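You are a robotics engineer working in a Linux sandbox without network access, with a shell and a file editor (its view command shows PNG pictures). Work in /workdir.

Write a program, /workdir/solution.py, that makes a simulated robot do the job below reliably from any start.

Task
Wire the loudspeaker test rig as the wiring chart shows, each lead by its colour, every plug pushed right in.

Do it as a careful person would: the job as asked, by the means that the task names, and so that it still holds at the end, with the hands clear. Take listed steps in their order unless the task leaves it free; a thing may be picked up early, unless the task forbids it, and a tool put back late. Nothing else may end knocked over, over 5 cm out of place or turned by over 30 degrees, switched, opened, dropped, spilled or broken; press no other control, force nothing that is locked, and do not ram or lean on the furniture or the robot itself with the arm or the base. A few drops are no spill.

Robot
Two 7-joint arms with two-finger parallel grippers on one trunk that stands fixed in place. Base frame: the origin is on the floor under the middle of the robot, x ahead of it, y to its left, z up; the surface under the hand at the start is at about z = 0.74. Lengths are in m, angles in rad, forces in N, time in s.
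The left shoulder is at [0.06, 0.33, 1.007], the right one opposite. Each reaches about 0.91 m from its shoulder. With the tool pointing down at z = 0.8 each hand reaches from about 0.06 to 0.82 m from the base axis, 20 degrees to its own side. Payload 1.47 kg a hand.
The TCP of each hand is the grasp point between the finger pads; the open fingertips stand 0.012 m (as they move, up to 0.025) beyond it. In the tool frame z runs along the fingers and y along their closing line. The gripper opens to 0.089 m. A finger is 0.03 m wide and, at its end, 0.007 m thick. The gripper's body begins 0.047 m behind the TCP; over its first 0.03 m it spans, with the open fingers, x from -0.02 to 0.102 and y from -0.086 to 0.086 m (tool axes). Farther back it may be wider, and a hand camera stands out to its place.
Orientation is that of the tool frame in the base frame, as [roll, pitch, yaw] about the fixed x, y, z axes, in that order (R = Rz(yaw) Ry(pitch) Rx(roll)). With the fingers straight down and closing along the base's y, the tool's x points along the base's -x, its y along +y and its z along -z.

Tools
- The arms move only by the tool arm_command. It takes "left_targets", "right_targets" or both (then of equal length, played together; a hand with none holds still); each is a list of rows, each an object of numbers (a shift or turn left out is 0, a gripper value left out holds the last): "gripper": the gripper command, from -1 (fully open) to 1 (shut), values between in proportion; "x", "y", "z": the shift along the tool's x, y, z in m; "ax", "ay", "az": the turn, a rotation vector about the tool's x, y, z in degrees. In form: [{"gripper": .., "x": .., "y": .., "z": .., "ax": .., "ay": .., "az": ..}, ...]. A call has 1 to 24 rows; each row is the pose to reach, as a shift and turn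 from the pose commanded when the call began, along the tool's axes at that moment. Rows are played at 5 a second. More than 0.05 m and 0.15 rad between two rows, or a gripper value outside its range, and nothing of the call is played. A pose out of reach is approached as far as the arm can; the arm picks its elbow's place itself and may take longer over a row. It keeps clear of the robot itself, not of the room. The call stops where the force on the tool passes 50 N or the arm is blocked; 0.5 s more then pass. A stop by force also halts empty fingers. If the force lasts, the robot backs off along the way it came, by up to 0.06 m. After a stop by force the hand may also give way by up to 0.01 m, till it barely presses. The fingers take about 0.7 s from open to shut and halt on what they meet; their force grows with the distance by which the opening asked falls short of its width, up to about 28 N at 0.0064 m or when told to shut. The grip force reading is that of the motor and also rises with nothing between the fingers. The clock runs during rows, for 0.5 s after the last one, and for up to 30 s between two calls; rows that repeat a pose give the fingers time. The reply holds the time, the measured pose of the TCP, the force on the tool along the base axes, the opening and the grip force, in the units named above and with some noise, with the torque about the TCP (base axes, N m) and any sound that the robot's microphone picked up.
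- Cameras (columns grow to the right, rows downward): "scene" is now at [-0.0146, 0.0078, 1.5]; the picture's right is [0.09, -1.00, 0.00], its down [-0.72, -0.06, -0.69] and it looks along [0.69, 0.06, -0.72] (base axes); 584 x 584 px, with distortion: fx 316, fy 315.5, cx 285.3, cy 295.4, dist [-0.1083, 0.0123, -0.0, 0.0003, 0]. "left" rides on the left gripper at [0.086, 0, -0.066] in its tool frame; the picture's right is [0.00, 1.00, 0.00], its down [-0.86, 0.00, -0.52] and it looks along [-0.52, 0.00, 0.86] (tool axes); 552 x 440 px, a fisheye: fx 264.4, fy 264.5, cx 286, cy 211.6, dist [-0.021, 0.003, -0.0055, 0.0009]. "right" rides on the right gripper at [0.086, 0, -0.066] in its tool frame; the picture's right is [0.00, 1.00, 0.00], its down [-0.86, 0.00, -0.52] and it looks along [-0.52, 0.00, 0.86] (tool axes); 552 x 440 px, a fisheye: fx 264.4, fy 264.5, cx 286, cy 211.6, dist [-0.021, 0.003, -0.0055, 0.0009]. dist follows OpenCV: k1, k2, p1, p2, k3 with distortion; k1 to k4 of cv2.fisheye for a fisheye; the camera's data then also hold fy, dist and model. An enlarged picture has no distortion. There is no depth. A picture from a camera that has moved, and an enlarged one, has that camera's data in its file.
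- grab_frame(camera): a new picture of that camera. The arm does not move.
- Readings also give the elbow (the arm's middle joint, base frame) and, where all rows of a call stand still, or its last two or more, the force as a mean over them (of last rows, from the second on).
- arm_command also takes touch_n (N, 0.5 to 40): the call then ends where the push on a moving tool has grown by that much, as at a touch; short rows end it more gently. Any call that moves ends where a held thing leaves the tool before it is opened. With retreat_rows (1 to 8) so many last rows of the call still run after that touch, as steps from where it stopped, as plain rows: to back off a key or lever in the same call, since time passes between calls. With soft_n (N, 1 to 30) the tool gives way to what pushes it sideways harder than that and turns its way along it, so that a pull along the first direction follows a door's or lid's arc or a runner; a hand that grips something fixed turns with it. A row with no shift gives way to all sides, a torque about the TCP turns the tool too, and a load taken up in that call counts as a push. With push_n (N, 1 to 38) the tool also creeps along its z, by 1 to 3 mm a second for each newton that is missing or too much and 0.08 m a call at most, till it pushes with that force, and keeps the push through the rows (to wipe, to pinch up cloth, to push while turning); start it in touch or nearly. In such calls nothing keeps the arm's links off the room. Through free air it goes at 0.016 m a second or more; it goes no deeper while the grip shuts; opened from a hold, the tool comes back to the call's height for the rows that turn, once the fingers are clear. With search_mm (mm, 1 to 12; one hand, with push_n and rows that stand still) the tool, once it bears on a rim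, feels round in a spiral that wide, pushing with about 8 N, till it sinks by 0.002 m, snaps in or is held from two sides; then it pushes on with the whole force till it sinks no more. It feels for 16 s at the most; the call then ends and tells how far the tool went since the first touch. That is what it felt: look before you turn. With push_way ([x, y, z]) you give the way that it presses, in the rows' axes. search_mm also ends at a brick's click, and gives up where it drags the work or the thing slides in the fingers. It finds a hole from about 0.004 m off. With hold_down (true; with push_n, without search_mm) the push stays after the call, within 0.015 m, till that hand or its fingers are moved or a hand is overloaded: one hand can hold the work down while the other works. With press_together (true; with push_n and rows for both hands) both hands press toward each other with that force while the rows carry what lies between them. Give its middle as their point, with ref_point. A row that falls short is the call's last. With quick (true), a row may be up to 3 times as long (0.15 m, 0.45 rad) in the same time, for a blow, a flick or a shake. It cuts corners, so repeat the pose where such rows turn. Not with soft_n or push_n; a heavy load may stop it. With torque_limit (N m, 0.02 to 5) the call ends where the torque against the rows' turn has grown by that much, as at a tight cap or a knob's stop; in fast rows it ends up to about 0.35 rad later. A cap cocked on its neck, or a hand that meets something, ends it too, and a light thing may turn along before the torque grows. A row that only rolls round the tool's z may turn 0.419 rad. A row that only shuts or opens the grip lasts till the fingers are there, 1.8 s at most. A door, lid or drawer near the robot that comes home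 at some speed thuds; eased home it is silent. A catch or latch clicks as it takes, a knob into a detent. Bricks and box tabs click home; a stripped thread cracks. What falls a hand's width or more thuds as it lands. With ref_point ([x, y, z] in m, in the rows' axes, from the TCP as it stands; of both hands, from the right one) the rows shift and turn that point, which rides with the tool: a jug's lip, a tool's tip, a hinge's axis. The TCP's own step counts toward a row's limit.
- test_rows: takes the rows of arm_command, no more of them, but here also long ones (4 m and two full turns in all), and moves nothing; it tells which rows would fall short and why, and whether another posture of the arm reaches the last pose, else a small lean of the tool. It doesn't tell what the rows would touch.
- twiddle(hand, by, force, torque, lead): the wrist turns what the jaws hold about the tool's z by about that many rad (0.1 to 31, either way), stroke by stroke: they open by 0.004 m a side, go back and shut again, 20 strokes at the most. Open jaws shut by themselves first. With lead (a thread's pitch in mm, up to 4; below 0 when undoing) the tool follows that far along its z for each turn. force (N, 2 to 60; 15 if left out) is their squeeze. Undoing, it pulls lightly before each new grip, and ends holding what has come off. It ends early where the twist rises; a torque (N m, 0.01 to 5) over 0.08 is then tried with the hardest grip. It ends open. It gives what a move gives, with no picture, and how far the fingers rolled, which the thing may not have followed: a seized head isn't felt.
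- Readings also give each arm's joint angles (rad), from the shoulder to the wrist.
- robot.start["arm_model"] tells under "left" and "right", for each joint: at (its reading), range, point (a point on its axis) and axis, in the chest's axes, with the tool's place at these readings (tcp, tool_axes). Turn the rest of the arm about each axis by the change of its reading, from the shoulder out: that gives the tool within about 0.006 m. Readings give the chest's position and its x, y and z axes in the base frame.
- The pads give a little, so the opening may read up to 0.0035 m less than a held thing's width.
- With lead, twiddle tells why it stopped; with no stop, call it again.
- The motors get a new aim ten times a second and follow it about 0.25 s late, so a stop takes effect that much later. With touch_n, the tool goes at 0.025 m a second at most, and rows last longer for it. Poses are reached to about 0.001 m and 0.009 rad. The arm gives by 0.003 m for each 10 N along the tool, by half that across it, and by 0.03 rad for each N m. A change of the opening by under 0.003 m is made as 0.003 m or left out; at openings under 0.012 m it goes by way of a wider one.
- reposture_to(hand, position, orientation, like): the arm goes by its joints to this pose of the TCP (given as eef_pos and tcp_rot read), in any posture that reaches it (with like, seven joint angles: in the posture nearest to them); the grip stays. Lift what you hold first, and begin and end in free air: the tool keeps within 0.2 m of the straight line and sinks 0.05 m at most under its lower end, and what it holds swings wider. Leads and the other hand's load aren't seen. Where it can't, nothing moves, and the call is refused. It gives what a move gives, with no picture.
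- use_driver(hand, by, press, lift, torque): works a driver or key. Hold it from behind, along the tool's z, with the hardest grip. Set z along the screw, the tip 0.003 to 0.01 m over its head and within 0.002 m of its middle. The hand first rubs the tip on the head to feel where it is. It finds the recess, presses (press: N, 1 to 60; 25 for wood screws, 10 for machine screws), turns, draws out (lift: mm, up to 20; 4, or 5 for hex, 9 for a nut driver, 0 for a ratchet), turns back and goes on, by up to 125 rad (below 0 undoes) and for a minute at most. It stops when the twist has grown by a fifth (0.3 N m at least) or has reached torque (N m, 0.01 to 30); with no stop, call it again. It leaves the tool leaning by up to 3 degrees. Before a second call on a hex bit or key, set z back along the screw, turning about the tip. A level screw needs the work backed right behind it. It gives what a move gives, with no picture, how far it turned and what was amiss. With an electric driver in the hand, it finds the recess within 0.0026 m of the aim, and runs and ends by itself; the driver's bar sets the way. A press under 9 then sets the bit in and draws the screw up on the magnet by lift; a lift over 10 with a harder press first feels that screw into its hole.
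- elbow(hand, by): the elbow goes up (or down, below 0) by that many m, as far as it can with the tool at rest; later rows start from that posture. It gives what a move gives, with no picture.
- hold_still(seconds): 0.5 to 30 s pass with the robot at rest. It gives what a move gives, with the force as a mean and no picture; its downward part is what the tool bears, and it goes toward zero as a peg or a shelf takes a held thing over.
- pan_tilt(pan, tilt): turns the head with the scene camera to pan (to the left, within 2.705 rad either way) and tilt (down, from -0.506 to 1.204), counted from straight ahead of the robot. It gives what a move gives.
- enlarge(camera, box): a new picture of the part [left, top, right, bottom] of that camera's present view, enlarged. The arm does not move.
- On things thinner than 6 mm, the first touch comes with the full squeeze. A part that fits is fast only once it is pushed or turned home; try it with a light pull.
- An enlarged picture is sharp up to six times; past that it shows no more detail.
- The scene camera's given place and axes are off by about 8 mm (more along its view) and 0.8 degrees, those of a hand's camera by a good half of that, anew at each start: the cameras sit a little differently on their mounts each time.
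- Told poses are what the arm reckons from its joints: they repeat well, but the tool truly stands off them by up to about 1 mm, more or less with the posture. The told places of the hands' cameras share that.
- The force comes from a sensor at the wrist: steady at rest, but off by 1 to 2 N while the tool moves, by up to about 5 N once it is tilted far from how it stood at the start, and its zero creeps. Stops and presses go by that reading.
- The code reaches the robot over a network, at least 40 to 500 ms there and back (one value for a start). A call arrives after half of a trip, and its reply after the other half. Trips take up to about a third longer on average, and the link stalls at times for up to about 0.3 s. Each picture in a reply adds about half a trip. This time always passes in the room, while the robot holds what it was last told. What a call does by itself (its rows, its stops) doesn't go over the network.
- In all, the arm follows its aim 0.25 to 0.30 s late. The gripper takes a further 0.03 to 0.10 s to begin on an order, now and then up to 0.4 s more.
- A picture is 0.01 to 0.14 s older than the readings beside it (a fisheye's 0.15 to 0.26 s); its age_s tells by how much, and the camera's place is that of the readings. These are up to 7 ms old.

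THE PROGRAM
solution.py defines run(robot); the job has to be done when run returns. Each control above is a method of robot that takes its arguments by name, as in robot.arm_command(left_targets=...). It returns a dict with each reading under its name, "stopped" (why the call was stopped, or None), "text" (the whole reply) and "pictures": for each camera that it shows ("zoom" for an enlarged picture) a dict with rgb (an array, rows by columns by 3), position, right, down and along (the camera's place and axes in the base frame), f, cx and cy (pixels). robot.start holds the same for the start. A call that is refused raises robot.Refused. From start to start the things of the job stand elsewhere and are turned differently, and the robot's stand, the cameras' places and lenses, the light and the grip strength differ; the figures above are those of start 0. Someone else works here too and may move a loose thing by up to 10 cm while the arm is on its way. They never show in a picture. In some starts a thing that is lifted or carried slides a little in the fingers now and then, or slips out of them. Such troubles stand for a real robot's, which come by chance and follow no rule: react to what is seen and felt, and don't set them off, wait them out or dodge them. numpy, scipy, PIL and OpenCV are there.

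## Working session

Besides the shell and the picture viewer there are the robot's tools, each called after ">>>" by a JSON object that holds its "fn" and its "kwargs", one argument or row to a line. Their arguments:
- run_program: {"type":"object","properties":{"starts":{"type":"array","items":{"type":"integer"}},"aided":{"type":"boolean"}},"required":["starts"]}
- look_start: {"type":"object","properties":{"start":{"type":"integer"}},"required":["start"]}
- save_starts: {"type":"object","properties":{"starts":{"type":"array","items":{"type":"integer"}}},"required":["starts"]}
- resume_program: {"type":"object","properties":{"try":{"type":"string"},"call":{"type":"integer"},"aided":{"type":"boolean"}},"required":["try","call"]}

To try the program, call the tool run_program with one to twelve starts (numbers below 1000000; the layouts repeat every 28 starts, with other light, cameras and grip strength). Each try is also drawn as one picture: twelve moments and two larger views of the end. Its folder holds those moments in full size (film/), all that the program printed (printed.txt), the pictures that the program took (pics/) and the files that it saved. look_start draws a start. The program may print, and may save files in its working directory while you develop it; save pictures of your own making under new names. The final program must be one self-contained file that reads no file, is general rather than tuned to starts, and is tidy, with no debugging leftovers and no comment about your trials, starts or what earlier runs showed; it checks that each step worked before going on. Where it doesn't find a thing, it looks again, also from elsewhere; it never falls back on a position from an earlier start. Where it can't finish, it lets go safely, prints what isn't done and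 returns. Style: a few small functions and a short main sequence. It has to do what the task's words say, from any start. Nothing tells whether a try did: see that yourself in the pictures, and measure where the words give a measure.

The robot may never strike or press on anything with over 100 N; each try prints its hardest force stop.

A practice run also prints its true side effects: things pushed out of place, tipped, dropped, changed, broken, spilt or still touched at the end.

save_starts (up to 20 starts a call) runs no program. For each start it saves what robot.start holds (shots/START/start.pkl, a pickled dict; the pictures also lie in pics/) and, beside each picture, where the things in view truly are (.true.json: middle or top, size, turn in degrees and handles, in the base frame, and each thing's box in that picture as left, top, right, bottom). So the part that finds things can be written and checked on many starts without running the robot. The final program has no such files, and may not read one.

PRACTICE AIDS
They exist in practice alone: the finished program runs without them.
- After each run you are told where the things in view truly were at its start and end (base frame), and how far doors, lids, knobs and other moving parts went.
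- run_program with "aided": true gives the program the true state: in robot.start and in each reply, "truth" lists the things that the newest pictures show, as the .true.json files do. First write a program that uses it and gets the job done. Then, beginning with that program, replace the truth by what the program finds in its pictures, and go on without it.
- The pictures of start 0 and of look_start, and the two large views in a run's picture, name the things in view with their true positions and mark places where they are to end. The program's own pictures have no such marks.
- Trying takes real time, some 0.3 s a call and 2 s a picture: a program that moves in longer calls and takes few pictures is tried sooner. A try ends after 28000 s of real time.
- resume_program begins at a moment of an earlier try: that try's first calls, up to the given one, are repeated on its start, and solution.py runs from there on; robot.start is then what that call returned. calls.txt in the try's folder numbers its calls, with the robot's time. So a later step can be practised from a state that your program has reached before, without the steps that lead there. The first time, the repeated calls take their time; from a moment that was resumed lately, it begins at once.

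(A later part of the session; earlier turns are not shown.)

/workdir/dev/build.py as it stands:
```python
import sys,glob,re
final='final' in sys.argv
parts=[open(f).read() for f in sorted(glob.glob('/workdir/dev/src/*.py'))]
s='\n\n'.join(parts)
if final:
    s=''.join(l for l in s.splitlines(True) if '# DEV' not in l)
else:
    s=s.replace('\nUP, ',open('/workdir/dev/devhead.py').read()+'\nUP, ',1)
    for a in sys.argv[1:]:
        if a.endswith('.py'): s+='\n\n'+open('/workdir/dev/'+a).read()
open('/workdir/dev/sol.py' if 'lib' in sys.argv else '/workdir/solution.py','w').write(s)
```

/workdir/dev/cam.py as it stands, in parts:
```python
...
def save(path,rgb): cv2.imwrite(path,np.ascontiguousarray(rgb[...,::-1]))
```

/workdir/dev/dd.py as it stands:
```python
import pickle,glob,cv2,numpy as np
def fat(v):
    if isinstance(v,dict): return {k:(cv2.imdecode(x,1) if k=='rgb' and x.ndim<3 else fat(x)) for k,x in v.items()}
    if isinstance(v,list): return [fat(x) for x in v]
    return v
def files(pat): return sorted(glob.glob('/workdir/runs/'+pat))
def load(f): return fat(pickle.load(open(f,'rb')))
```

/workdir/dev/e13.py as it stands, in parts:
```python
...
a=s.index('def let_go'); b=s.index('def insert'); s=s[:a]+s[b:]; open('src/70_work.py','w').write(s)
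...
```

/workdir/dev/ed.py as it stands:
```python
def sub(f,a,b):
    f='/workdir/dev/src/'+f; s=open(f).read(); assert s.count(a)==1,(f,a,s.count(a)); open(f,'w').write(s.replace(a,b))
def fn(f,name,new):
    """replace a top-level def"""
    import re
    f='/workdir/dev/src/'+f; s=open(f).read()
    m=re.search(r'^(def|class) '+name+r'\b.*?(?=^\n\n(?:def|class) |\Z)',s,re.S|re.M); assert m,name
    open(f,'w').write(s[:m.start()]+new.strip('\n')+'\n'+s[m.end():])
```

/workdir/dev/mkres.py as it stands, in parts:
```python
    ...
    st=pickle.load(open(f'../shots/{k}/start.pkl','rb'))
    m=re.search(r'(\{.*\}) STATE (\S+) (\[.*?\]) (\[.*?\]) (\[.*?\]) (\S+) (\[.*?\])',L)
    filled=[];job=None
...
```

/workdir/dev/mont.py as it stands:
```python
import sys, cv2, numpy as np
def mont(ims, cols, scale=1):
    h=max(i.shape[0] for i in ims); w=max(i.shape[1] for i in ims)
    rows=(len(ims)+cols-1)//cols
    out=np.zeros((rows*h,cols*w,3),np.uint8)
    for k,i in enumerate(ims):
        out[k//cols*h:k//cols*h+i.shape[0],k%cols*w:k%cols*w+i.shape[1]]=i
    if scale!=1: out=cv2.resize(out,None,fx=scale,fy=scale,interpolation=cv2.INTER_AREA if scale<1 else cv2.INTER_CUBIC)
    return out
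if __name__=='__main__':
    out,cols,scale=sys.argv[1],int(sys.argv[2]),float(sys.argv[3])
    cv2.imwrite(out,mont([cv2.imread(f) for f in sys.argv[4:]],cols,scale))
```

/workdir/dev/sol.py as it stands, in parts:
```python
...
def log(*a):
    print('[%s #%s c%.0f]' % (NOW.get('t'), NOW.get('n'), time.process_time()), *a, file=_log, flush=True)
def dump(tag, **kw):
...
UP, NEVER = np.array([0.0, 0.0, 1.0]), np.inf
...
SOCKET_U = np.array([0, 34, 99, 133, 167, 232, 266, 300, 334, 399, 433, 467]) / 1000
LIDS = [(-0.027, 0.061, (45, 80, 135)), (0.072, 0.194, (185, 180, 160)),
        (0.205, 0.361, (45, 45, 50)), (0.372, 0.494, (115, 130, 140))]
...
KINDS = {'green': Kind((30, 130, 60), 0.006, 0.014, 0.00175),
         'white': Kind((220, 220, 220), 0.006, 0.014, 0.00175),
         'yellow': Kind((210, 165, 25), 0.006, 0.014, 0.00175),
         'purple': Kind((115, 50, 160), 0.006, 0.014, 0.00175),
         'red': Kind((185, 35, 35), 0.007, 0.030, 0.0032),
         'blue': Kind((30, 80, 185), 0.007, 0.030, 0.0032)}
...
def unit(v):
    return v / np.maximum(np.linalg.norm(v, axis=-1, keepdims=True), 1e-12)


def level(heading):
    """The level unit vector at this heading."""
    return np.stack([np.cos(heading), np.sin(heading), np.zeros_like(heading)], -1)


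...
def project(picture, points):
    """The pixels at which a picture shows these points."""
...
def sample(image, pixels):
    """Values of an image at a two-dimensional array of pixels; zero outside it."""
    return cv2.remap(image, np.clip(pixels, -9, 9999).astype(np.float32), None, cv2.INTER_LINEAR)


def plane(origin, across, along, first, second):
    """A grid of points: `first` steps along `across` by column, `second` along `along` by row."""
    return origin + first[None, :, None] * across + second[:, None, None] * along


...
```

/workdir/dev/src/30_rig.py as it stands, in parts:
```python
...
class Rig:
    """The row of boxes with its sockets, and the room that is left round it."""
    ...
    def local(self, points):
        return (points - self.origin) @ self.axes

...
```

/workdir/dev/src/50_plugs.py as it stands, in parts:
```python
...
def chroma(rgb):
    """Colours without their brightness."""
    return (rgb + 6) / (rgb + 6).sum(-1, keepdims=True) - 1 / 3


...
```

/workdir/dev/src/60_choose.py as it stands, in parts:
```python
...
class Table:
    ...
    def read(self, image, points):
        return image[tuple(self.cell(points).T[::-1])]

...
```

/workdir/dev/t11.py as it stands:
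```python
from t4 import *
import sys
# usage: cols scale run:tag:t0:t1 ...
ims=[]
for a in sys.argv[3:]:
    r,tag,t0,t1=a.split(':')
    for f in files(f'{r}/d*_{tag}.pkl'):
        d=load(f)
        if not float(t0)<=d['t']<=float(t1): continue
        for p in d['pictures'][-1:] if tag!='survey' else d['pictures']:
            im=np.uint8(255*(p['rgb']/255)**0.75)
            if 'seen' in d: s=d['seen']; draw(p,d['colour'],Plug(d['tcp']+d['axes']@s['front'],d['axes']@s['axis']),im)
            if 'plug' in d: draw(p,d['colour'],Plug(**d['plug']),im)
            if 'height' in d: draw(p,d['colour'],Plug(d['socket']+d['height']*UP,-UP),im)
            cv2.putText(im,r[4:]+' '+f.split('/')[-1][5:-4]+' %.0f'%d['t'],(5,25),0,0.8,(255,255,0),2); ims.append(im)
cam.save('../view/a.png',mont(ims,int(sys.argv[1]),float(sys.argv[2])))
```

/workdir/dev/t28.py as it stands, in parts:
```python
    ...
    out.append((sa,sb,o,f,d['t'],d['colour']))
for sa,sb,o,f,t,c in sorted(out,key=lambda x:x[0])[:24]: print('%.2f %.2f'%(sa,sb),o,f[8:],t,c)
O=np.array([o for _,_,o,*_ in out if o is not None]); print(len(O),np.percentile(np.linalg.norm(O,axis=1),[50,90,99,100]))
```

View /workdir/view/a.png

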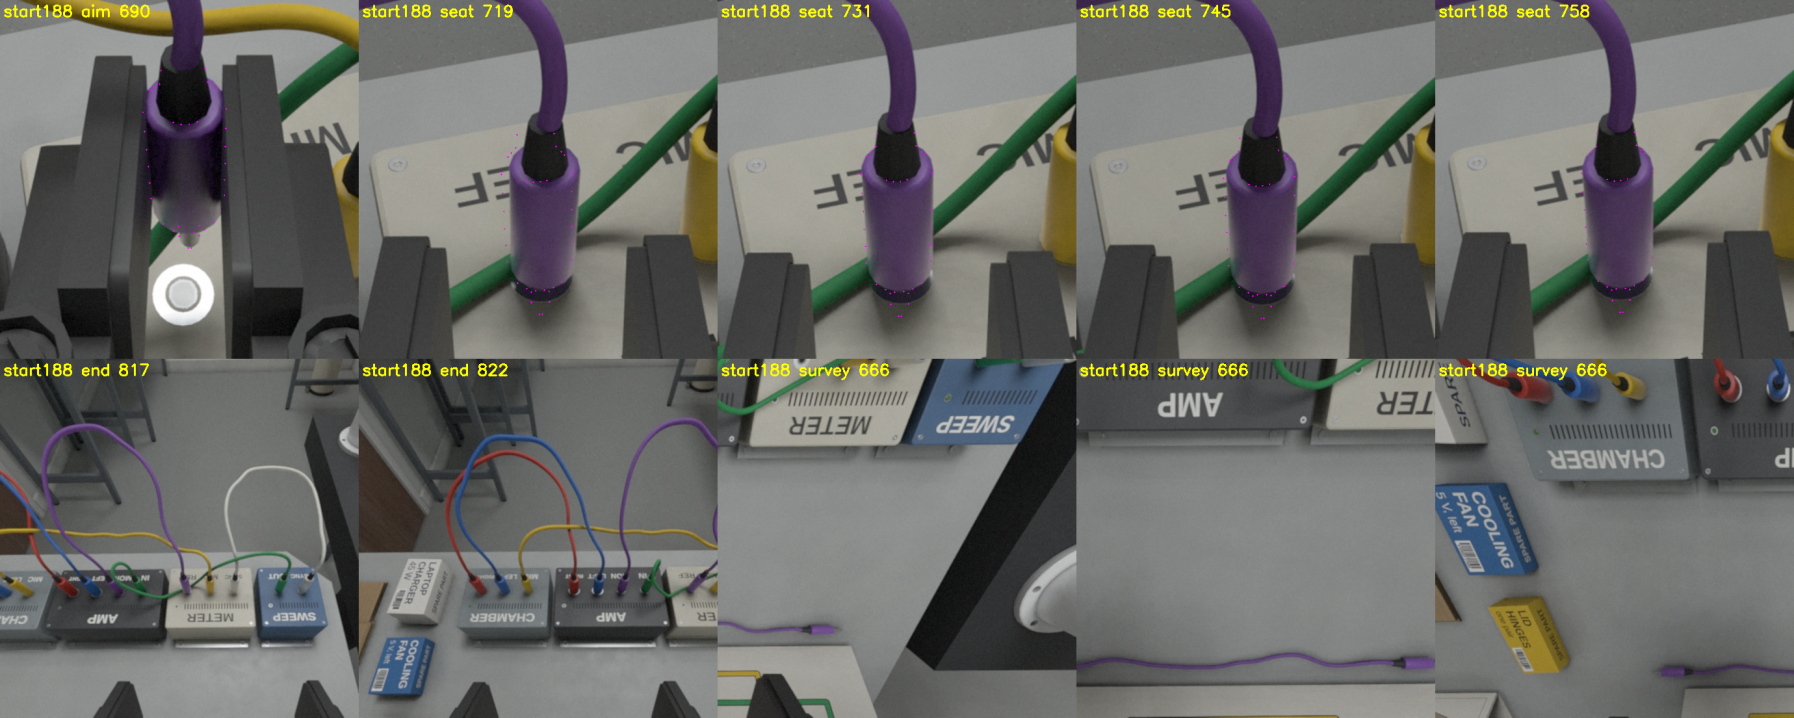

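```bash
cd /workdir/dev; cat t4.py; python3 build.py lib; cat > t40.py <<'E'
from t4 import *
import sys,re,glob
rows=[]
for r in sorted(sum([glob.glob('../runs/'+a) for a in sys.argv[1:]],[])):
    L=open(r+'/log.txt').read().splitlines()
    for f in sorted(glob.glob(r+'/d*_aim.pkl')):
        d=load(f); p=d['pictures'][0]; place=d['socket'] if d['ring'] is None else d['ring']
        k=[i for i,l in enumerate(L) if l.startswith('[%s '%d['t']) and '  aim ' in l][0]
        after=[]
        for l in L[k+1:]:
            if '  aim ' in l or '>>' in l: break
            if 'sweep' in l: after.append('sweep')
            m=re.search(r'shoulder (\S+) \S+ (\S+)',l)
            if m: after.append(m[1][0]+m[2])
        s=np.arange(-20,20.1,.25)/1000
        g=plane(place+0.002*UP,*np.eye(3)[:2],s,s); px=project(p,g)
        im=sample(p['rgb'],px); c=chroma(cv2.GaussianBlur(im,(0,0),1)/p['cast'])
        col=np.linalg.norm(c,axis=2)>0.22
        own=unit(c)@unit(chroma(np.array(KINDS[d['colour']].rgb,float)))>0.9
        R=np.hypot(*np.meshgrid(s,s))*1000
        near=lambda m: np.sort(R[m])[12] if m.sum()>12 else 99
        rows.append((near(col&~own),near(col&own),r[8:],d['t'],d['colour'],after,im,d['ring'] is None))
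pickle.dump(rows,open('t40.pkl','wb'))
print(len(rows))
for x in sorted(rows,key=lambda x:x[0]):
    if x[0]<15: print('%.1f %.1f'%x[:2],*x[2:6])
own=np.array([x[1] for x in rows]); print(np.percentile(own,[0,1,2,5,10,25,50]))
for x in sorted(rows,key=lambda x:x[1])[:25]: print('own %.1f %.1f'%x[:2],*x[2:6])
E
python3 t40.py '048*' '058*' '067*'
```

```text
from dd import *
from sol import *
import cam,time
from mont import mont
def truth(things,col):
    T=[t for t in things if t['name'].startswith(col)]
    if not T: return []
    ends=np.array([t for t in T if 'lead' in t['name']][0]['corners']); out=[]
    for t in T:
        if 'plug' in t['name']:
            c=np.array(t['centre']); e=ends[np.argmin(np.linalg.norm(ends-c,axis=1))]; a=unit(c-e); L=t['size'][2]
            out.append(Plug(c+a*(0.038-L/2),a))
    return out
def cast_of(p,rig):
    g=plane(rig.at([0,0.1,-0.046]),*rig.axes.T[:2],np.arange(0,.4,.005),np.arange(0,.15,.005))
    c=np.median(sample(p['rgb'],project(p,g)).reshape(-1,3),0); return c/c.mean()
def draw(p,col,pl,im):
    pts,nr,parts=outline(KINDS[col],pl.front[None],pl.axis[None],p['position'])
    for u in project(p,pts[0]): cv2.circle(im,tuple(np.rint(u*16).astype(int).tolist()),14,(255,0,255),-1,shift=4)
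if __name__=='__main__':
  ims=[]
  for n in (0,1,8,12,15,20):
    d=load(files(f'010_start{n}/d*home.pkl')[0]); rig=Rig(d['origin'],d['heading']); cast=cast_of(d['pictures'][3],rig)
    P=[dict(p,cast=cast) for p in d['pictures'][:3]]
    print('start',n)
    for col in KINDS:
        t=time.time(); F=peaks(*spot_plugs(P,col,rig.at([0.235,0.17,-0.039]),rig.axes,(0.62,0.26)),0.15); T=truth(d['things'],col)
        print(' ',col.ljust(6),' '.join('%.2f(%s)'%(s,'%.0f'%(min(np.linalg.norm(p.front-q.front) for q in T)*1000) if T else '?') for s,p in F),end=' |')
        for f in files(f'010_start{n}/d*close.pkl'):
            C=[dict(p,cast=cast) for p in load(f)['pictures']]
            for s,pl in F[:2]:
                if C and all(within(p,pl.front,40) and within(p,pl.front-0.038*pl.axis,20) for p in C):
                    sc,q=fit_plug(C,col,pl); tr=min(T,key=lambda t:np.linalg.norm(t.front-q.front)) if T else q
                    print(' %.2f'%sc,((q.front-tr.front)*1000).round(1),'z%.1f'%(q.front[2]*1000-740),'dip%.0f'%np.degrees(-q.axis[2]),end='')
                    im=C[1]['rgb'].copy(); draw(C[1],col,q,im); u=project(C[1],q.front-0.012*q.axis); ims.append(cv2.getRectSubPix(im,(160,260),tuple(u)))
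        print()
  cam.save('../view/a.png',mont(ims,10))
462
1.0 99.0 048_start112 303.7 white ['sweep']
2.1 99.0 048_start112 315.4 white ['sweep']
3.5 99.0 048_start112 330.8 white ['T-0.0']
4.5 99.0 048_start112 323.2 white ['sweep']
6.6 99.0 048_start132 713.2 purple ['sweep']
7.5 99.0 058_start145 676.5 blue ['sweep']
9.1 99.0 048_start134 630.6 purple ['T-0.5']
10.0 99.0 048_start132 724.5 purple ['T-1.5']
11.5 99.0 067_start188 690.3 purple ['F1.1', 'F1.3', 'T0.3', 'F0.5']
11.7 99.0 058_start145 692.4 blue ['T-0.4']
14.1 22.7 048_start134 389.6 yellow ['T-0.2']
[ 1.5811  5.587   7.7998 18.0083 19.8371 25.9331 99.    ]
own 99.0 1.6 067_start168 733.7 blue ['sweep']
own 99.0 4.3 067_start168 742.5 blue ['sweep']
own 99.0 4.7 067_start168 751.6 blue ['sweep']
own 99.0 5.0 058_start145 344.3 red ['sweep']
own 99.0 5.3 058_start145 360.2 red ['sweep']
own 99.0 5.8 058_start145 378.9 red ['F2.5', 'F2.1', 'F2.1', 'F1.9']
own 99.0 5.8 058_start145 369.6 red ['sweep']
own 99.0 6.5 067_start168 709.8 blue ['sweep']
own 99.0 6.6 067_start168 760.2 blue ['sweep']
own 99.0 7.7 067_start168 725.3 blue ['sweep']
own 99.0 8.3 067_start168 769.5 blue ['T0.3']
own 99.0 10.8 067_start186 166.8 green ['T-0.4']
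own 99.0 15.7 067_start168 569.9 yellow ['T1.0']
own 99.0 15.8 058_start143 360.8 red ['T-1.4']
own 99.0 16.0 048_start112 159.2 green ['T0.5']
own 99.0 16.1 058_start145 144.0 green ['sweep']
own 99.0 16.2 067_start168 513.5 yellow ['T0.8']
own 99.0 16.4 058_start156 365.0 red ['T-1.4']
own 99.0 16.5 058_start154 413.3 red ['T-1.0']
own 99.0 16.6 067_start179 358.0 red ['F-1.4']
own 99.0 16.7 048_start112 650.9 yellow ['sweep']
own 99.0 17.5 048_start112 590.0 yellow ['T0.6']
own 99.0 17.6 058_start146 321.6 red ['T-1.2']
own 99.0 18.0 067_start183 317.0 red ['F2.4', 'F-0.3']
own 99.0 18.1 067_start193 303.6 red ['T-0.7']
```

```bash
cd /workdir/dev; python3 t11.py 5 0.6 067_start168:aim:700:775 067_start168:seat:775:800 067_start168:end:0:2000; grep -v ' \(move\|sight\|press\|eased\|lead\|swing\|found\) ' ../runs/067_start168/log.txt | cut -c1-200 | awk '/>> blue/{f=1} f' | head -32
```

```text
[611.0 #403 c88] >> blue [ 97. 242.] socket 7   tow [-196.  -39.    0.] trail [300. 252.]
[620.6 #407 c89]   located 0.6 [ 99.1549 245.185    5.6183] head 183 dip -1 moved [ 3.3937  0.7374 -2.3817]
[620.6 #407 c89]   plan 1.84 11 of 16  {13: 0.2, 25: 0.9, 26: 0.5}
[622.9 #408 c89]   way heading 30 bend 0.3
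[627.8 #411 c89]   down True high 0.7 [-0.6  0.2  0.1]
[628.8 #412 c89]   gripped 0.014 27.8 [-0.7  0.3 -0.1]
[637.0 #416 c90]   aim 0.79 [-19.9  -0.2  27.1] lean 13.5 moved [-1.8 -0.2  0.6] ring 0.93 [ 0.1 -0. ] 0.014
[652.7 #430 c90]   enter touch 5.6 depth 21.3 False [-0.7 -1.  12. ]
[656.3 #433 c90]    relief 3 0.0075 [ 0.5 -0.1  1.2]
[665.1 #441 c90]   shoulder True 0.0075 1.1 [ 0.6 -0.3 32.8]
[668.2 #444 c90]   standing blue 0.8 0.68
[668.2 #444 c90]   truth [0.0]
[671.9 #445 c90]   plan 0.02 0 of 1  {}
[673.3 #449 c92]   jobs [(0.0, 'b', 362, 10, 0.0, ''), (1.0, 'b', 362, 10, 0.0, ''), (1.6, 'b', 362, 10, 0.0, 'R'), (2.0, 'b', 362, 10, 0.0, ''), (2.6, 'b', 362, 10, 0.0, 'R'), (3.6, 'b', 362, 10, 0.0
[673.3 #449 c93]   plan 4.51 37 of 48  {25: 0.7}
[683.5 #451 c93] >> blue [362. 236.] socket 10 REV  tow [0. 0. 0.] trail 
[691.0 #456 c94]   located 0.69 [364.1199 232.4347   7.2996] head 110 dip -1 moved [-0.7117 -4.2283 -0.7004]
[691.0 #456 c94]   plan 0.66 7 of 16  {25: 0.6}
[693.0 #457 c94]   way heading 180 bend 0.3
[697.8 #460 c94]   down True high 0.8 [-0.6  0.2  0.3]
[699.0 #461 c94]   gripped 0.014 27.9 [-0.8  0.1 -0.3]
[709.8 #465 c95]   aim 0.64 [-22.   -1.4  23.6] lean 1.7 moved [-3.1 -1.4 -3.3] ring 0.91 [-1.8  0. ] 0.014
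[709.8 #465 c95] NOTE sweep
[725.3 #472 c95]   aim 0.69 [-20.8  -1.6  26.1] lean 9.1 moved [ 1.2 -0.2  2.5] ring 0.91 None 0.014
[725.3 #472 c95] NOTE sweep
[733.7 #476 c96]   aim 0.7 [-20.1  -1.7  26. ] lean 9.3 moved [ 0.7 -0.1 -0. ] ring 0.33 None 0.014
[733.7 #476 c96] NOTE sweep
[742.5 #481 c97]   aim 0.71 [-19.8  -1.5  26.3] lean 10.2 moved [0.2 0.2 0.3] ring 0.59 [-1.7  0.5] 0.014
[742.5 #481 c97] NOTE sweep
[751.6 #487 c97]   aim 0.71 [-19.9  -1.6  26.1] lean 9.5 moved [-0.1 -0.1 -0.2] ring 0.65 [-1.7  0.3] 0.014
[751.6 #487 c97] NOTE sweep
[760.2 #492 c98]   aim 0.74 [-20.2  -1.8  25.8] lean 8.6 moved [-0.3 -0.1 -0.3] ring 0.93 [-1.5  0.6] 0.014
```

View /workdir/view/a.png

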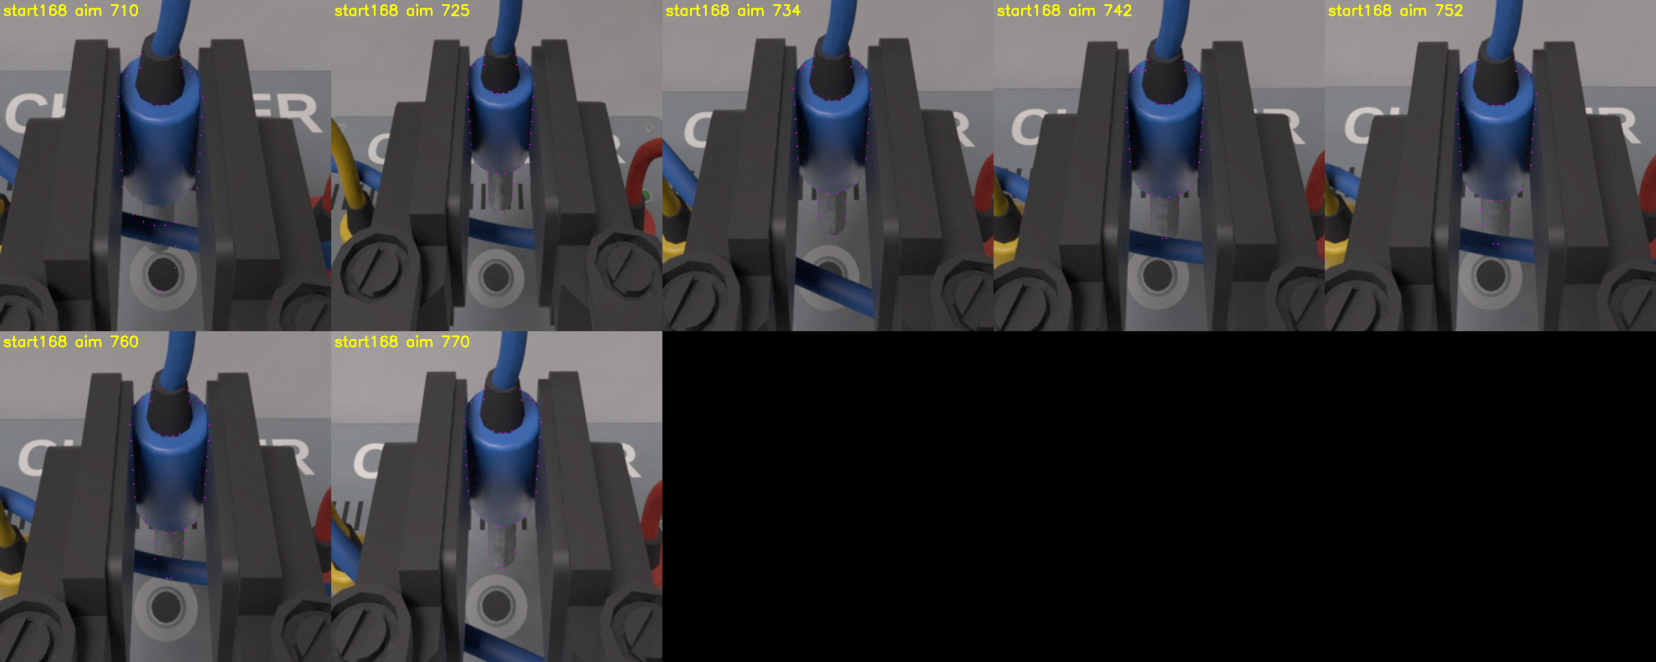

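```bash
cd /workdir/dev; python3 - <<'E'
from ed import *
fn('50_plugs.py','crossed','''
def clear_radius(picture, place):
    """How far round the socket at this place the picture shows no coloured cord."""
    radii = np.arange(0.002, 0.0151, 0.0005)
    disc = place + 0.002 * UP + radii[:, None, None] * level(np.arange(0, 2 * np.pi, 0.08))
    colours = chroma(sample(cv2.GaussianBlur(picture['rgb'], (0, 0), 2), project(picture, disc)) / picture['cast'])
    return np.min(radii[np.sum(np.linalg.norm(colours, axis=2) > 0.22, 1) > 2], initial=radii[-1])
''')
E
python3 build.py lib; cat > t41.py <<'E'
from t4 import *
import sys,re,glob
rows=[]
for r in sorted(sum([glob.glob('../runs/'+a) for a in sys.argv[1:]],[])):
    for f in sorted(glob.glob(r+'/d*_aim.pkl')):
        d=load(f); p=d['pictures'][0]; place=d['socket'] if d['ring'] is None else d['ring']
        rows.append((clear_radius(p,place)*1000,r[8:],d['t'],d['colour'],f))
rows.sort(); print(len(rows)); ims=[]
for x in rows:
    if x[0]<14.9:
        print('%.1f'%x[0],*x[1:4],end='; ')
        if x[0]>8: im=np.uint8(255*(load(x[4])['pictures'][-1]['rgb']/255)**0.75); cv2.putText(im,'%s %.0f %.1f'%(x[1][-3:],x[2],x[0]),(5,35),0,1.2,(255,255,0),2); ims.append(im)
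cam.save('../view/a.png',mont(ims[:21],7,0.45))
E
python3 t41.py '048*' '058*' '067*'
```

```text
462
2.0 048_start112 303.7 white; 2.0 048_start112 315.4 white; 2.0 067_start168 733.7 blue; 2.5 048_start112 330.8 white; 4.5 048_start112 323.2 white; 4.5 067_start168 742.5 blue; 4.5 067_start168 751.6 blue; 5.0 058_start145 344.3 red; 5.0 058_start145 360.2 red; 6.0 058_start145 369.6 red; 6.0 058_start145 378.9 red; 6.5 048_start132 713.2 purple; 6.5 067_start168 709.8 blue; 6.5 067_start168 760.2 blue; 7.5 058_start145 676.5 blue; 8.0 067_start168 725.3 blue; 8.5 067_start168 769.5 blue; 9.0 048_start134 630.6 purple; 10.5 048_start132 724.5 purple; 12.0 058_start145 692.4 blue; 
```

View /workdir/view/a.png

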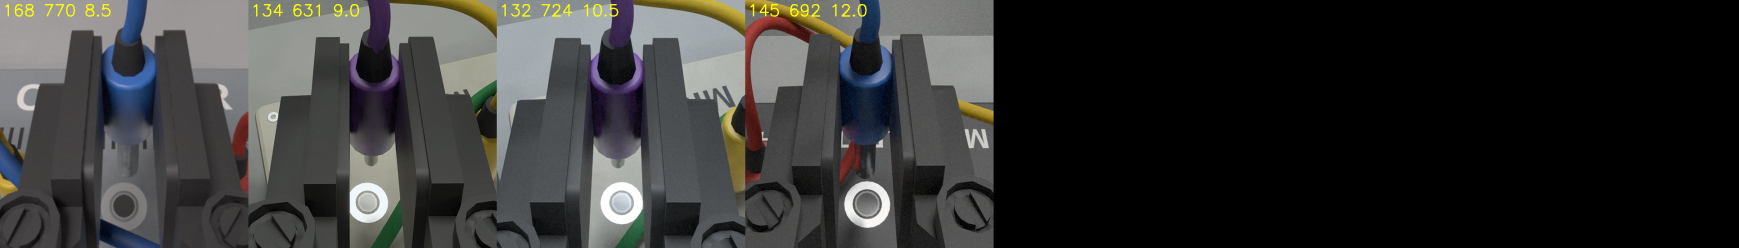

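```bash
cd /workdir/dev; cat > t42.py <<'E'
from t4 import *
import sys,re,glob
radii = np.arange(0.002, 0.0151, 0.0005); rows=[]
for r in sorted(sum([glob.glob('../runs/'+a) for a in sys.argv[1:]],[])):
    for f in sorted(glob.glob(r+'/d*_aim.pkl')):
        d=load(f); p=d['pictures'][0]; place=d['socket'] if d['ring'] is None else d['ring']
        disc = place + 0.002 * UP + radii[:, None, None] * level(np.arange(0, 2 * np.pi, 0.06))
        c=np.linalg.norm(chroma(sample(cv2.GaussianBlur(p['rgb'], (0, 0), 2), project(p, disc)) / p['cast']),axis=2)
        v=np.sort(c,1)[:,-2]
        rows.append((v[radii<0.0136].max(),v[radii<0.0091].max(),r[8:],d['t'],d['colour'],f))
rows.sort(reverse=True); ims=[]
for x in rows[:60]: print('%.2f %.2f'%x[:2],*x[2:5],end='; ')
for x in rows[14:35]: im=np.uint8(255*(load(x[5])['pictures'][-1]['rgb']/255)**0.75); cv2.putText(im,'%s %.0f %.2f'%(x[2][-3:],x[3],x[0]),(5,35),0,1.2,(255,255,0),2); ims.append(im)
cam.save('../view/a.png',mont(ims,7,0.45))
E
python3 t42.py '048*' '058*' '067*'
```

```text
0.38 0.38 058_start145 369.6 red; 0.38 0.02 058_start145 692.4 blue; 0.38 0.38 058_start145 360.2 red; 0.38 0.38 058_start145 344.3 red; 0.38 0.38 058_start145 378.9 red; 0.38 0.38 058_start145 676.5 blue; 0.30 0.30 067_start168 725.3 blue; 0.29 0.29 067_start168 742.5 blue; 0.29 0.29 067_start168 709.8 blue; 0.29 0.29 067_start168 733.7 blue; 0.29 0.29 067_start168 751.6 blue; 0.29 0.29 067_start168 760.2 blue; 0.28 0.27 067_start168 769.5 blue; 0.25 0.25 048_start112 315.4 white; 0.25 0.25 048_start112 323.2 white; 0.25 0.25 048_start112 303.7 white; 0.24 0.24 048_start112 330.8 white; 0.24 0.23 048_start134 630.6 purple; 0.24 0.23 048_start132 713.2 purple; 0.24 0.21 048_start132 724.5 purple; 0.23 0.18 067_start188 690.3 purple; 0.22 0.20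 067_start186 166.8 green; 0.21 0.20 048_start112 159.2 green; 0.21 0.03 067_start190 765.3 purple; 0.21 0.03 067_start190 399.6 green; 0.21 0.01 067_start177 78.3 green; 0.21 0.03 048_start134 389.6 yellow; 0.20 0.02 067_start170 142.6 green; 0.19 0.02 067_start168 154.9 green; 0.19 0.18 058_start145 144.0 green; 0.19 0.02 058_start120 156.3 green; 0.19 0.04 048_start132 211.3 green; 0.19 0.01 048_start121 84.5 green; 0.19 0.17 067_start168 81.5 green; 0.18 0.01 067_start188 206.1 green; 0.18 0.18 048_start119 305.6 white; 0.18 0.02 058_start144 156.4 green; 0.18 0.17 048_start112 86.2 green; 0.18 0.01 048_start123 84.0 green; 0.18 0.14 058_start144 94.0 green; 0.18 0.13 067_start183 202.0 green; 0.18 0.18 058_start145 226.9 white; 0.18 0.02 048_start127 340.6 green; 0.18 0.11 058_start119 102.9 green; 0.18 0.12 058_start157 208.7 white; 0.18 0.11 067_start191 85.6 green; 0.18 0.10 067_start177 194.3 white; 0.18 0.10 048_start119 325.0 white; 0.18 0.02 048_start130 170.6 green; 0.18 0.17 048_start119 118.7 green; 0.18 0.11 048_start134 84.9 white; 0.18 0.02 067_start189 82.8 green; 0.18 0.10 067_start188 84.0 white; 0.17 0.02 058_start156 90.3 green; 0.17 0.12 058_start141 224.6 white; 0.17 0.11 058_start120 495.6 white; 0.17 0.12 067_start180 261.6 white; 0.17 0.11 058_start145 85.8 green; 0.17 0.10 067_start188 265.3 green; 0.17 0.12 058_start120 85.7 green; 
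```

View /workdir/view/a.png

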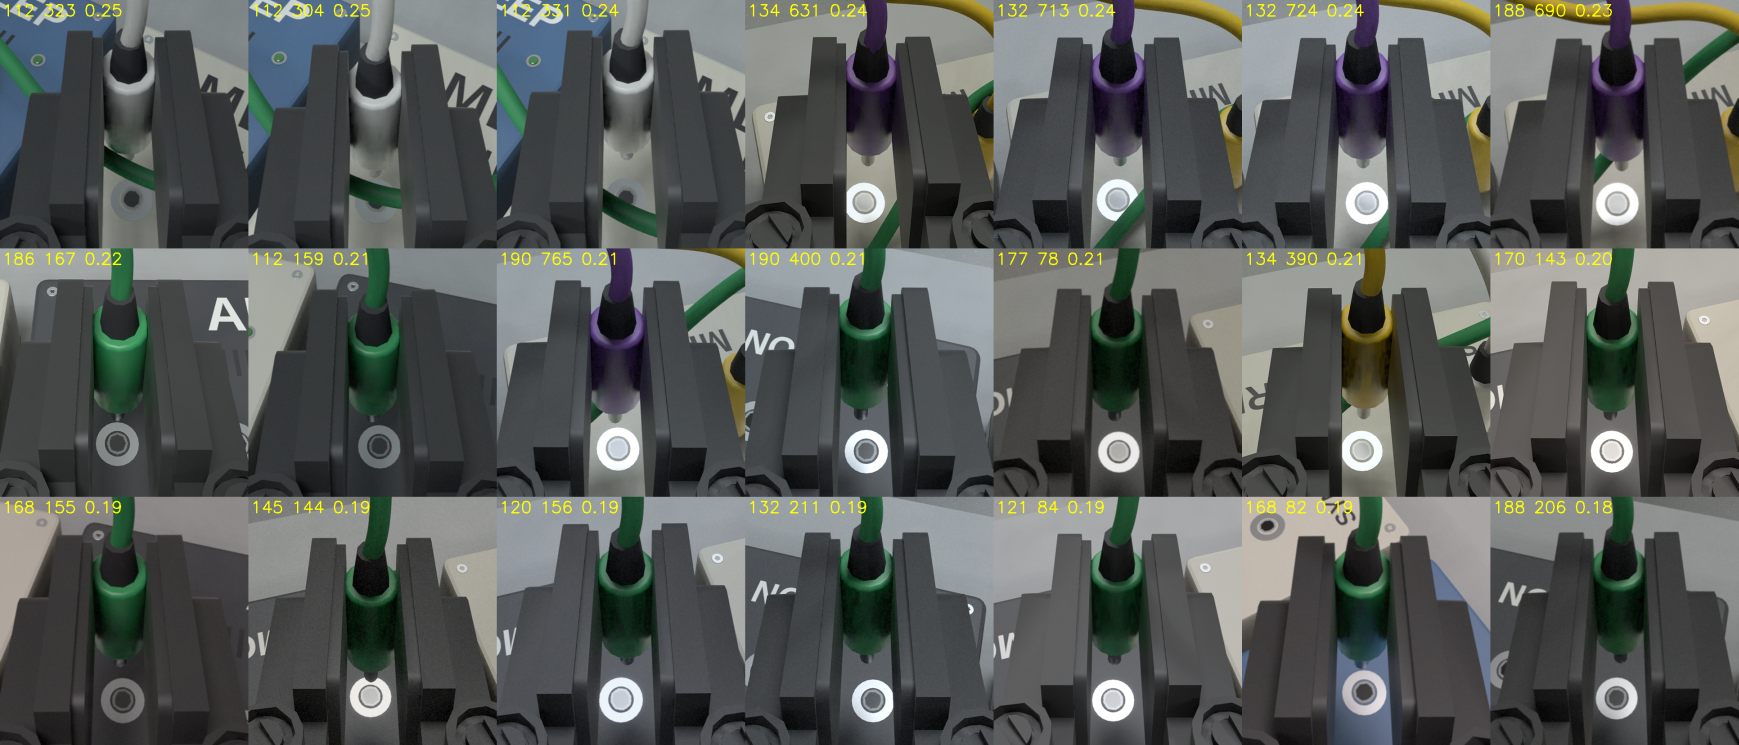

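```bash
cd /workdir/dev; cat > t42.py <<'E'
from t4 import *
import sys,re,glob
radii = np.arange(0.002, 0.0151, 0.0005); rows=[]
for r in sorted(sum([glob.glob('../runs/'+a) for a in sys.argv[1:]],[])):
    m=re.search(r'STATE (\S+) (\[.*?\]) (\[.*?\]) (\[.*?\]) (\S+)',open(r+'/log.txt').read())
    if not m: continue
    rig=Rig(eval(m[4]),float(m[5]))
    for f in sorted(glob.glob(r+'/d*_aim.pkl')):
        d=load(f); p=d['pictures'][0]; place=d['socket'] if d['ring'] is None else d['ring']
        disc = place + 0.002 * UP + radii[:, None, None] * level(np.arange(0, 2 * np.pi, 0.06))
        c=chroma(sample(cv2.GaussianBlur(p['rgb'], (0, 0), 2), project(p, disc)) / p['cast'])
        u=rig.local(place)[0]; lid=chroma(np.array([rgb for a,b,rgb in LIDS if a<u<b][0],float))
        c=c-np.clip(c@lid/(lid@lid),0,1)[...,None]*lid
        v=np.sort(np.linalg.norm(c,axis=2),1)[:,-3]
        rows.append((v[radii<0.0091].max(),v[radii<0.0136].max(),r[8:],d['t'],d['colour'],f))
rows.sort(reverse=True); ims=[]
for x in rows[:60]: print('%.2f %.2f'%x[:2],*x[2:5],end='; ')
for x in rows[18:39]: im=np.uint8(255*(load(x[5])['pictures'][-1]['rgb']/255)**0.75); cv2.putText(im,'%s %.0f %.2f'%(x[2][-3:],x[3],x[0]),(5,35),0,1.2,(255,255,0),2); ims.append(im)
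cam.save('../view/a.png',mont(ims,7,0.45))
E
python3 t42.py '048*' '058*' '067*'
```

```text
0.38 0.38 058_start145 360.2 red; 0.38 0.38 058_start145 378.9 red; 0.38 0.38 058_start145 369.6 red; 0.38 0.38 058_start145 676.5 blue; 0.37 0.38 058_start145 344.3 red; 0.25 0.25 048_start112 315.4 white; 0.25 0.25 048_start112 323.2 white; 0.25 0.25 067_start168 742.5 blue; 0.25 0.25 067_start168 709.8 blue; 0.25 0.25 067_start168 725.3 blue; 0.25 0.25 067_start168 751.6 blue; 0.25 0.25 048_start112 303.7 white; 0.25 0.25 067_start168 760.2 blue; 0.24 0.24 067_start168 733.7 blue; 0.24 0.24 048_start112 330.8 white; 0.23 0.23 048_start132 713.2 purple; 0.23 0.23 067_start168 769.5 blue; 0.22 0.24 048_start134 630.6 purple; 0.21 0.24 048_start132 724.5 purple; 0.20 0.22 067_start186 166.8 green; 0.19 0.21 048_start112 159.2 green; 0.17 0.19 058_start145 144.0 green; 0.17 0.22 067_start188 690.3 purple; 0.15 0.16 067_start168 569.9 yellow; 0.14 0.14 067_start186 80.5 green; 0.12 0.15 048_start112 650.9 yellow; 0.12 0.12 067_start168 81.5 green; 0.11 0.11 067_start168 513.5 yellow; 0.11 0.13 067_start168 887.0 purple; 0.11 0.13 048_start124 210.3 green; 0.07 0.13 048_start112 949.2 purple; 0.06 0.11 048_start112 86.2 green; 0.03 0.03 048_start119 419.1 white; 0.03 0.03 048_start114 356.9 red; 0.03 0.12 067_start190 458.1 green; 0.03 0.03 067_start190 632.4 blue; 0.03 0.13 067_start190 816.4 purple; 0.03 0.03 067_start190 332.4 red; 0.03 0.03 067_start190 83.0 white; 0.02 0.02 048_start114 296.4 white; 0.02 0.21 067_start190 399.6 green; 0.02 0.05 048_start114 746.6 purple; 0.02 0.02 067_start177 367.4 red; 0.02 0.11 048_start114 426.9 yellow; 0.02 0.12 048_start132 271.4 green; 0.02 0.02 048_start132 587.4 blue; 0.02 0.02 048_start132 86.9 white; 0.02 0.12 048_start132 773.6 purple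; 0.02 0.02 048_start132 326.2 red; 0.02 0.02 058_start157 146.8 green; 0.02 0.02 058_start157 84.9 green; 0.02 0.02 058_start157 582.6 blue; 0.02 0.02 058_start157 322.4 red; 0.02 0.02 048_start114 234.9 white; 0.02 0.02 058_start157 208.7 white; 0.02 0.12 058_start150 444.3 yellow; 0.02 0.06 058_start150 720.9 purple; 0.02 0.06 058_start150 731.8 purple; 0.02 0.18 048_start132 211.3 green; 0.02 0.10 048_start119 675.7 yellow; 
```

View /workdir/view/a.png

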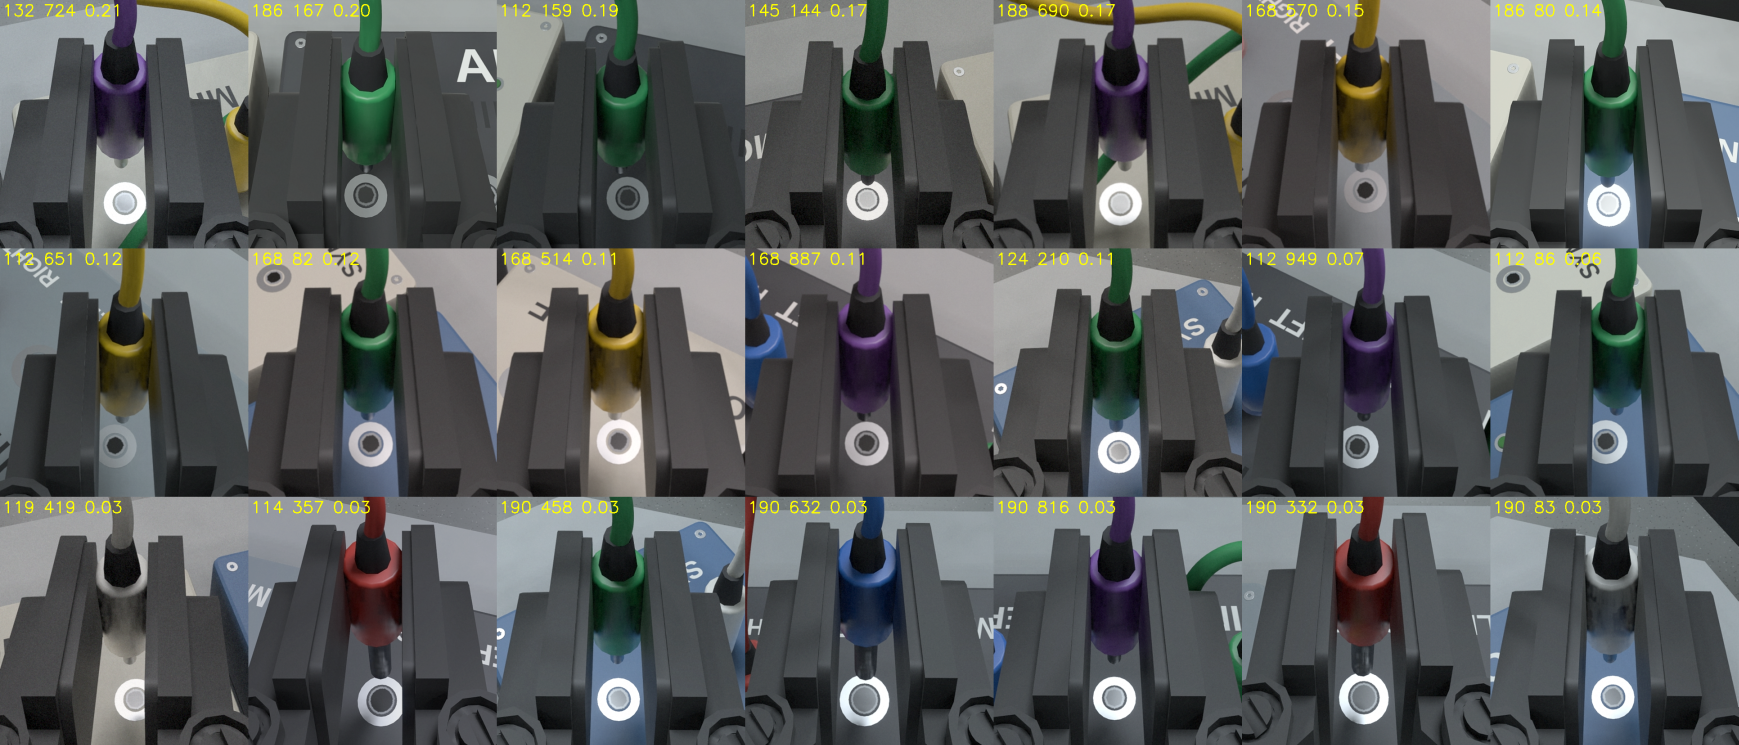

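```bash
cd /workdir/dev; python3 - <<'E'
from ed import *
fn('50_plugs.py','clear_radius','''
def clear_radius(picture, rig, socket, front):
    """How far round a socket the picture shows no coloured cord, leaving out a held plug's front."""
    radii, eye = np.arange(0.002, 0.0151, 0.0005), picture['position']
    disc = rig.sockets[socket] + 0.002 * UP + radii[:, None, None] * level(np.arange(0, 2 * np.pi, 0.06))
    hidden = np.linalg.norm(eye + (disc - eye) * (front - eye)[2] / (disc - eye)[..., 2:] - front, axis=2) < 0.0082
    colours = chroma(sample(cv2.GaussianBlur(picture['rgb'], (0, 0), 2), project(picture, disc)) / picture['cast'])
    lid = chroma(np.array(next(rgb for _, last, rgb in LIDS if SOCKET_U[socket] < last)))
    foreign = np.linalg.norm(colours - np.clip(colours @ lid / (lid @ lid), 0, 1)[..., None] * lid, axis=2) > 0.12
    return np.min(radii[np.sum(foreign & ~hidden, 1) > 2], initial=radii[-1])
''')
E
python3 build.py lib; cat > t41.py <<'E'
from t4 import *
import sys,re,glob
rows=[]
for r in sorted(sum([glob.glob('../runs/'+a) for a in sys.argv[1:]],[])):
    m=re.search(r'STATE (\S+) (\[.*?\]) (\[.*?\]) (\[.*?\]) (\S+)',open(r+'/log.txt').read())
    if not m: continue
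    rig=Rig(eval(m[4]),float(m[5]))
    for f in sorted(glob.glob(r+'/d*_aim.pkl')):
        d=load(f); p=d['pictures'][0]; k=np.linalg.norm(rig.sockets-d['socket'],axis=1).argmin()
        rows.append((clear_radius(p,rig,k,d['tcp']+d['axes']@d['seen']['front'])*1000,r[8:],d['t'],d['colour'],f))
rows.sort(); print(len(rows)); ims=[]
for x in rows:
    if x[0]<14.9:
        print('%.1f'%x[0],*x[1:4],end='; ')
        if x[0]>7: im=np.uint8(255*(load(x[4])['pictures'][-1]['rgb']/255)**0.75); cv2.putText(im,'%s %.0f %.1f'%(x[1][-3:],x[2],x[0]),(5,35),0,1.2,(255,255,0),2); ims.append(im)
cam.save('../view/a.png',mont(ims[:21],7,0.45))
E
python3 t41.py '048*' '058*' '067*'
```

```text
462
2.0 048_start112 303.7 white; 2.0 048_start112 315.4 white; 2.0 048_start112 330.8 white; 2.0 067_start168 733.7 blue; 3.0 067_start168 742.5 blue; 3.0 067_start168 751.6 blue; 4.0 048_start112 323.2 white; 5.0 048_start132 713.2 purple; 5.0 058_start145 344.3 red; 5.0 067_start168 709.8 blue; 5.5 058_start145 360.2 red; 5.5 058_start145 378.9 red; 5.5 067_start168 760.2 blue; 6.0 058_start145 369.6 red; 7.5 048_start132 724.5 purple; 7.5 058_start145 676.5 blue; 7.5 067_start168 725.3 blue; 9.0 048_start134 630.6 purple; 9.0 067_start188 690.3 purple; 9.5 067_start168 769.5 blue; 11.5 058_start145 692.4 blue; 
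```

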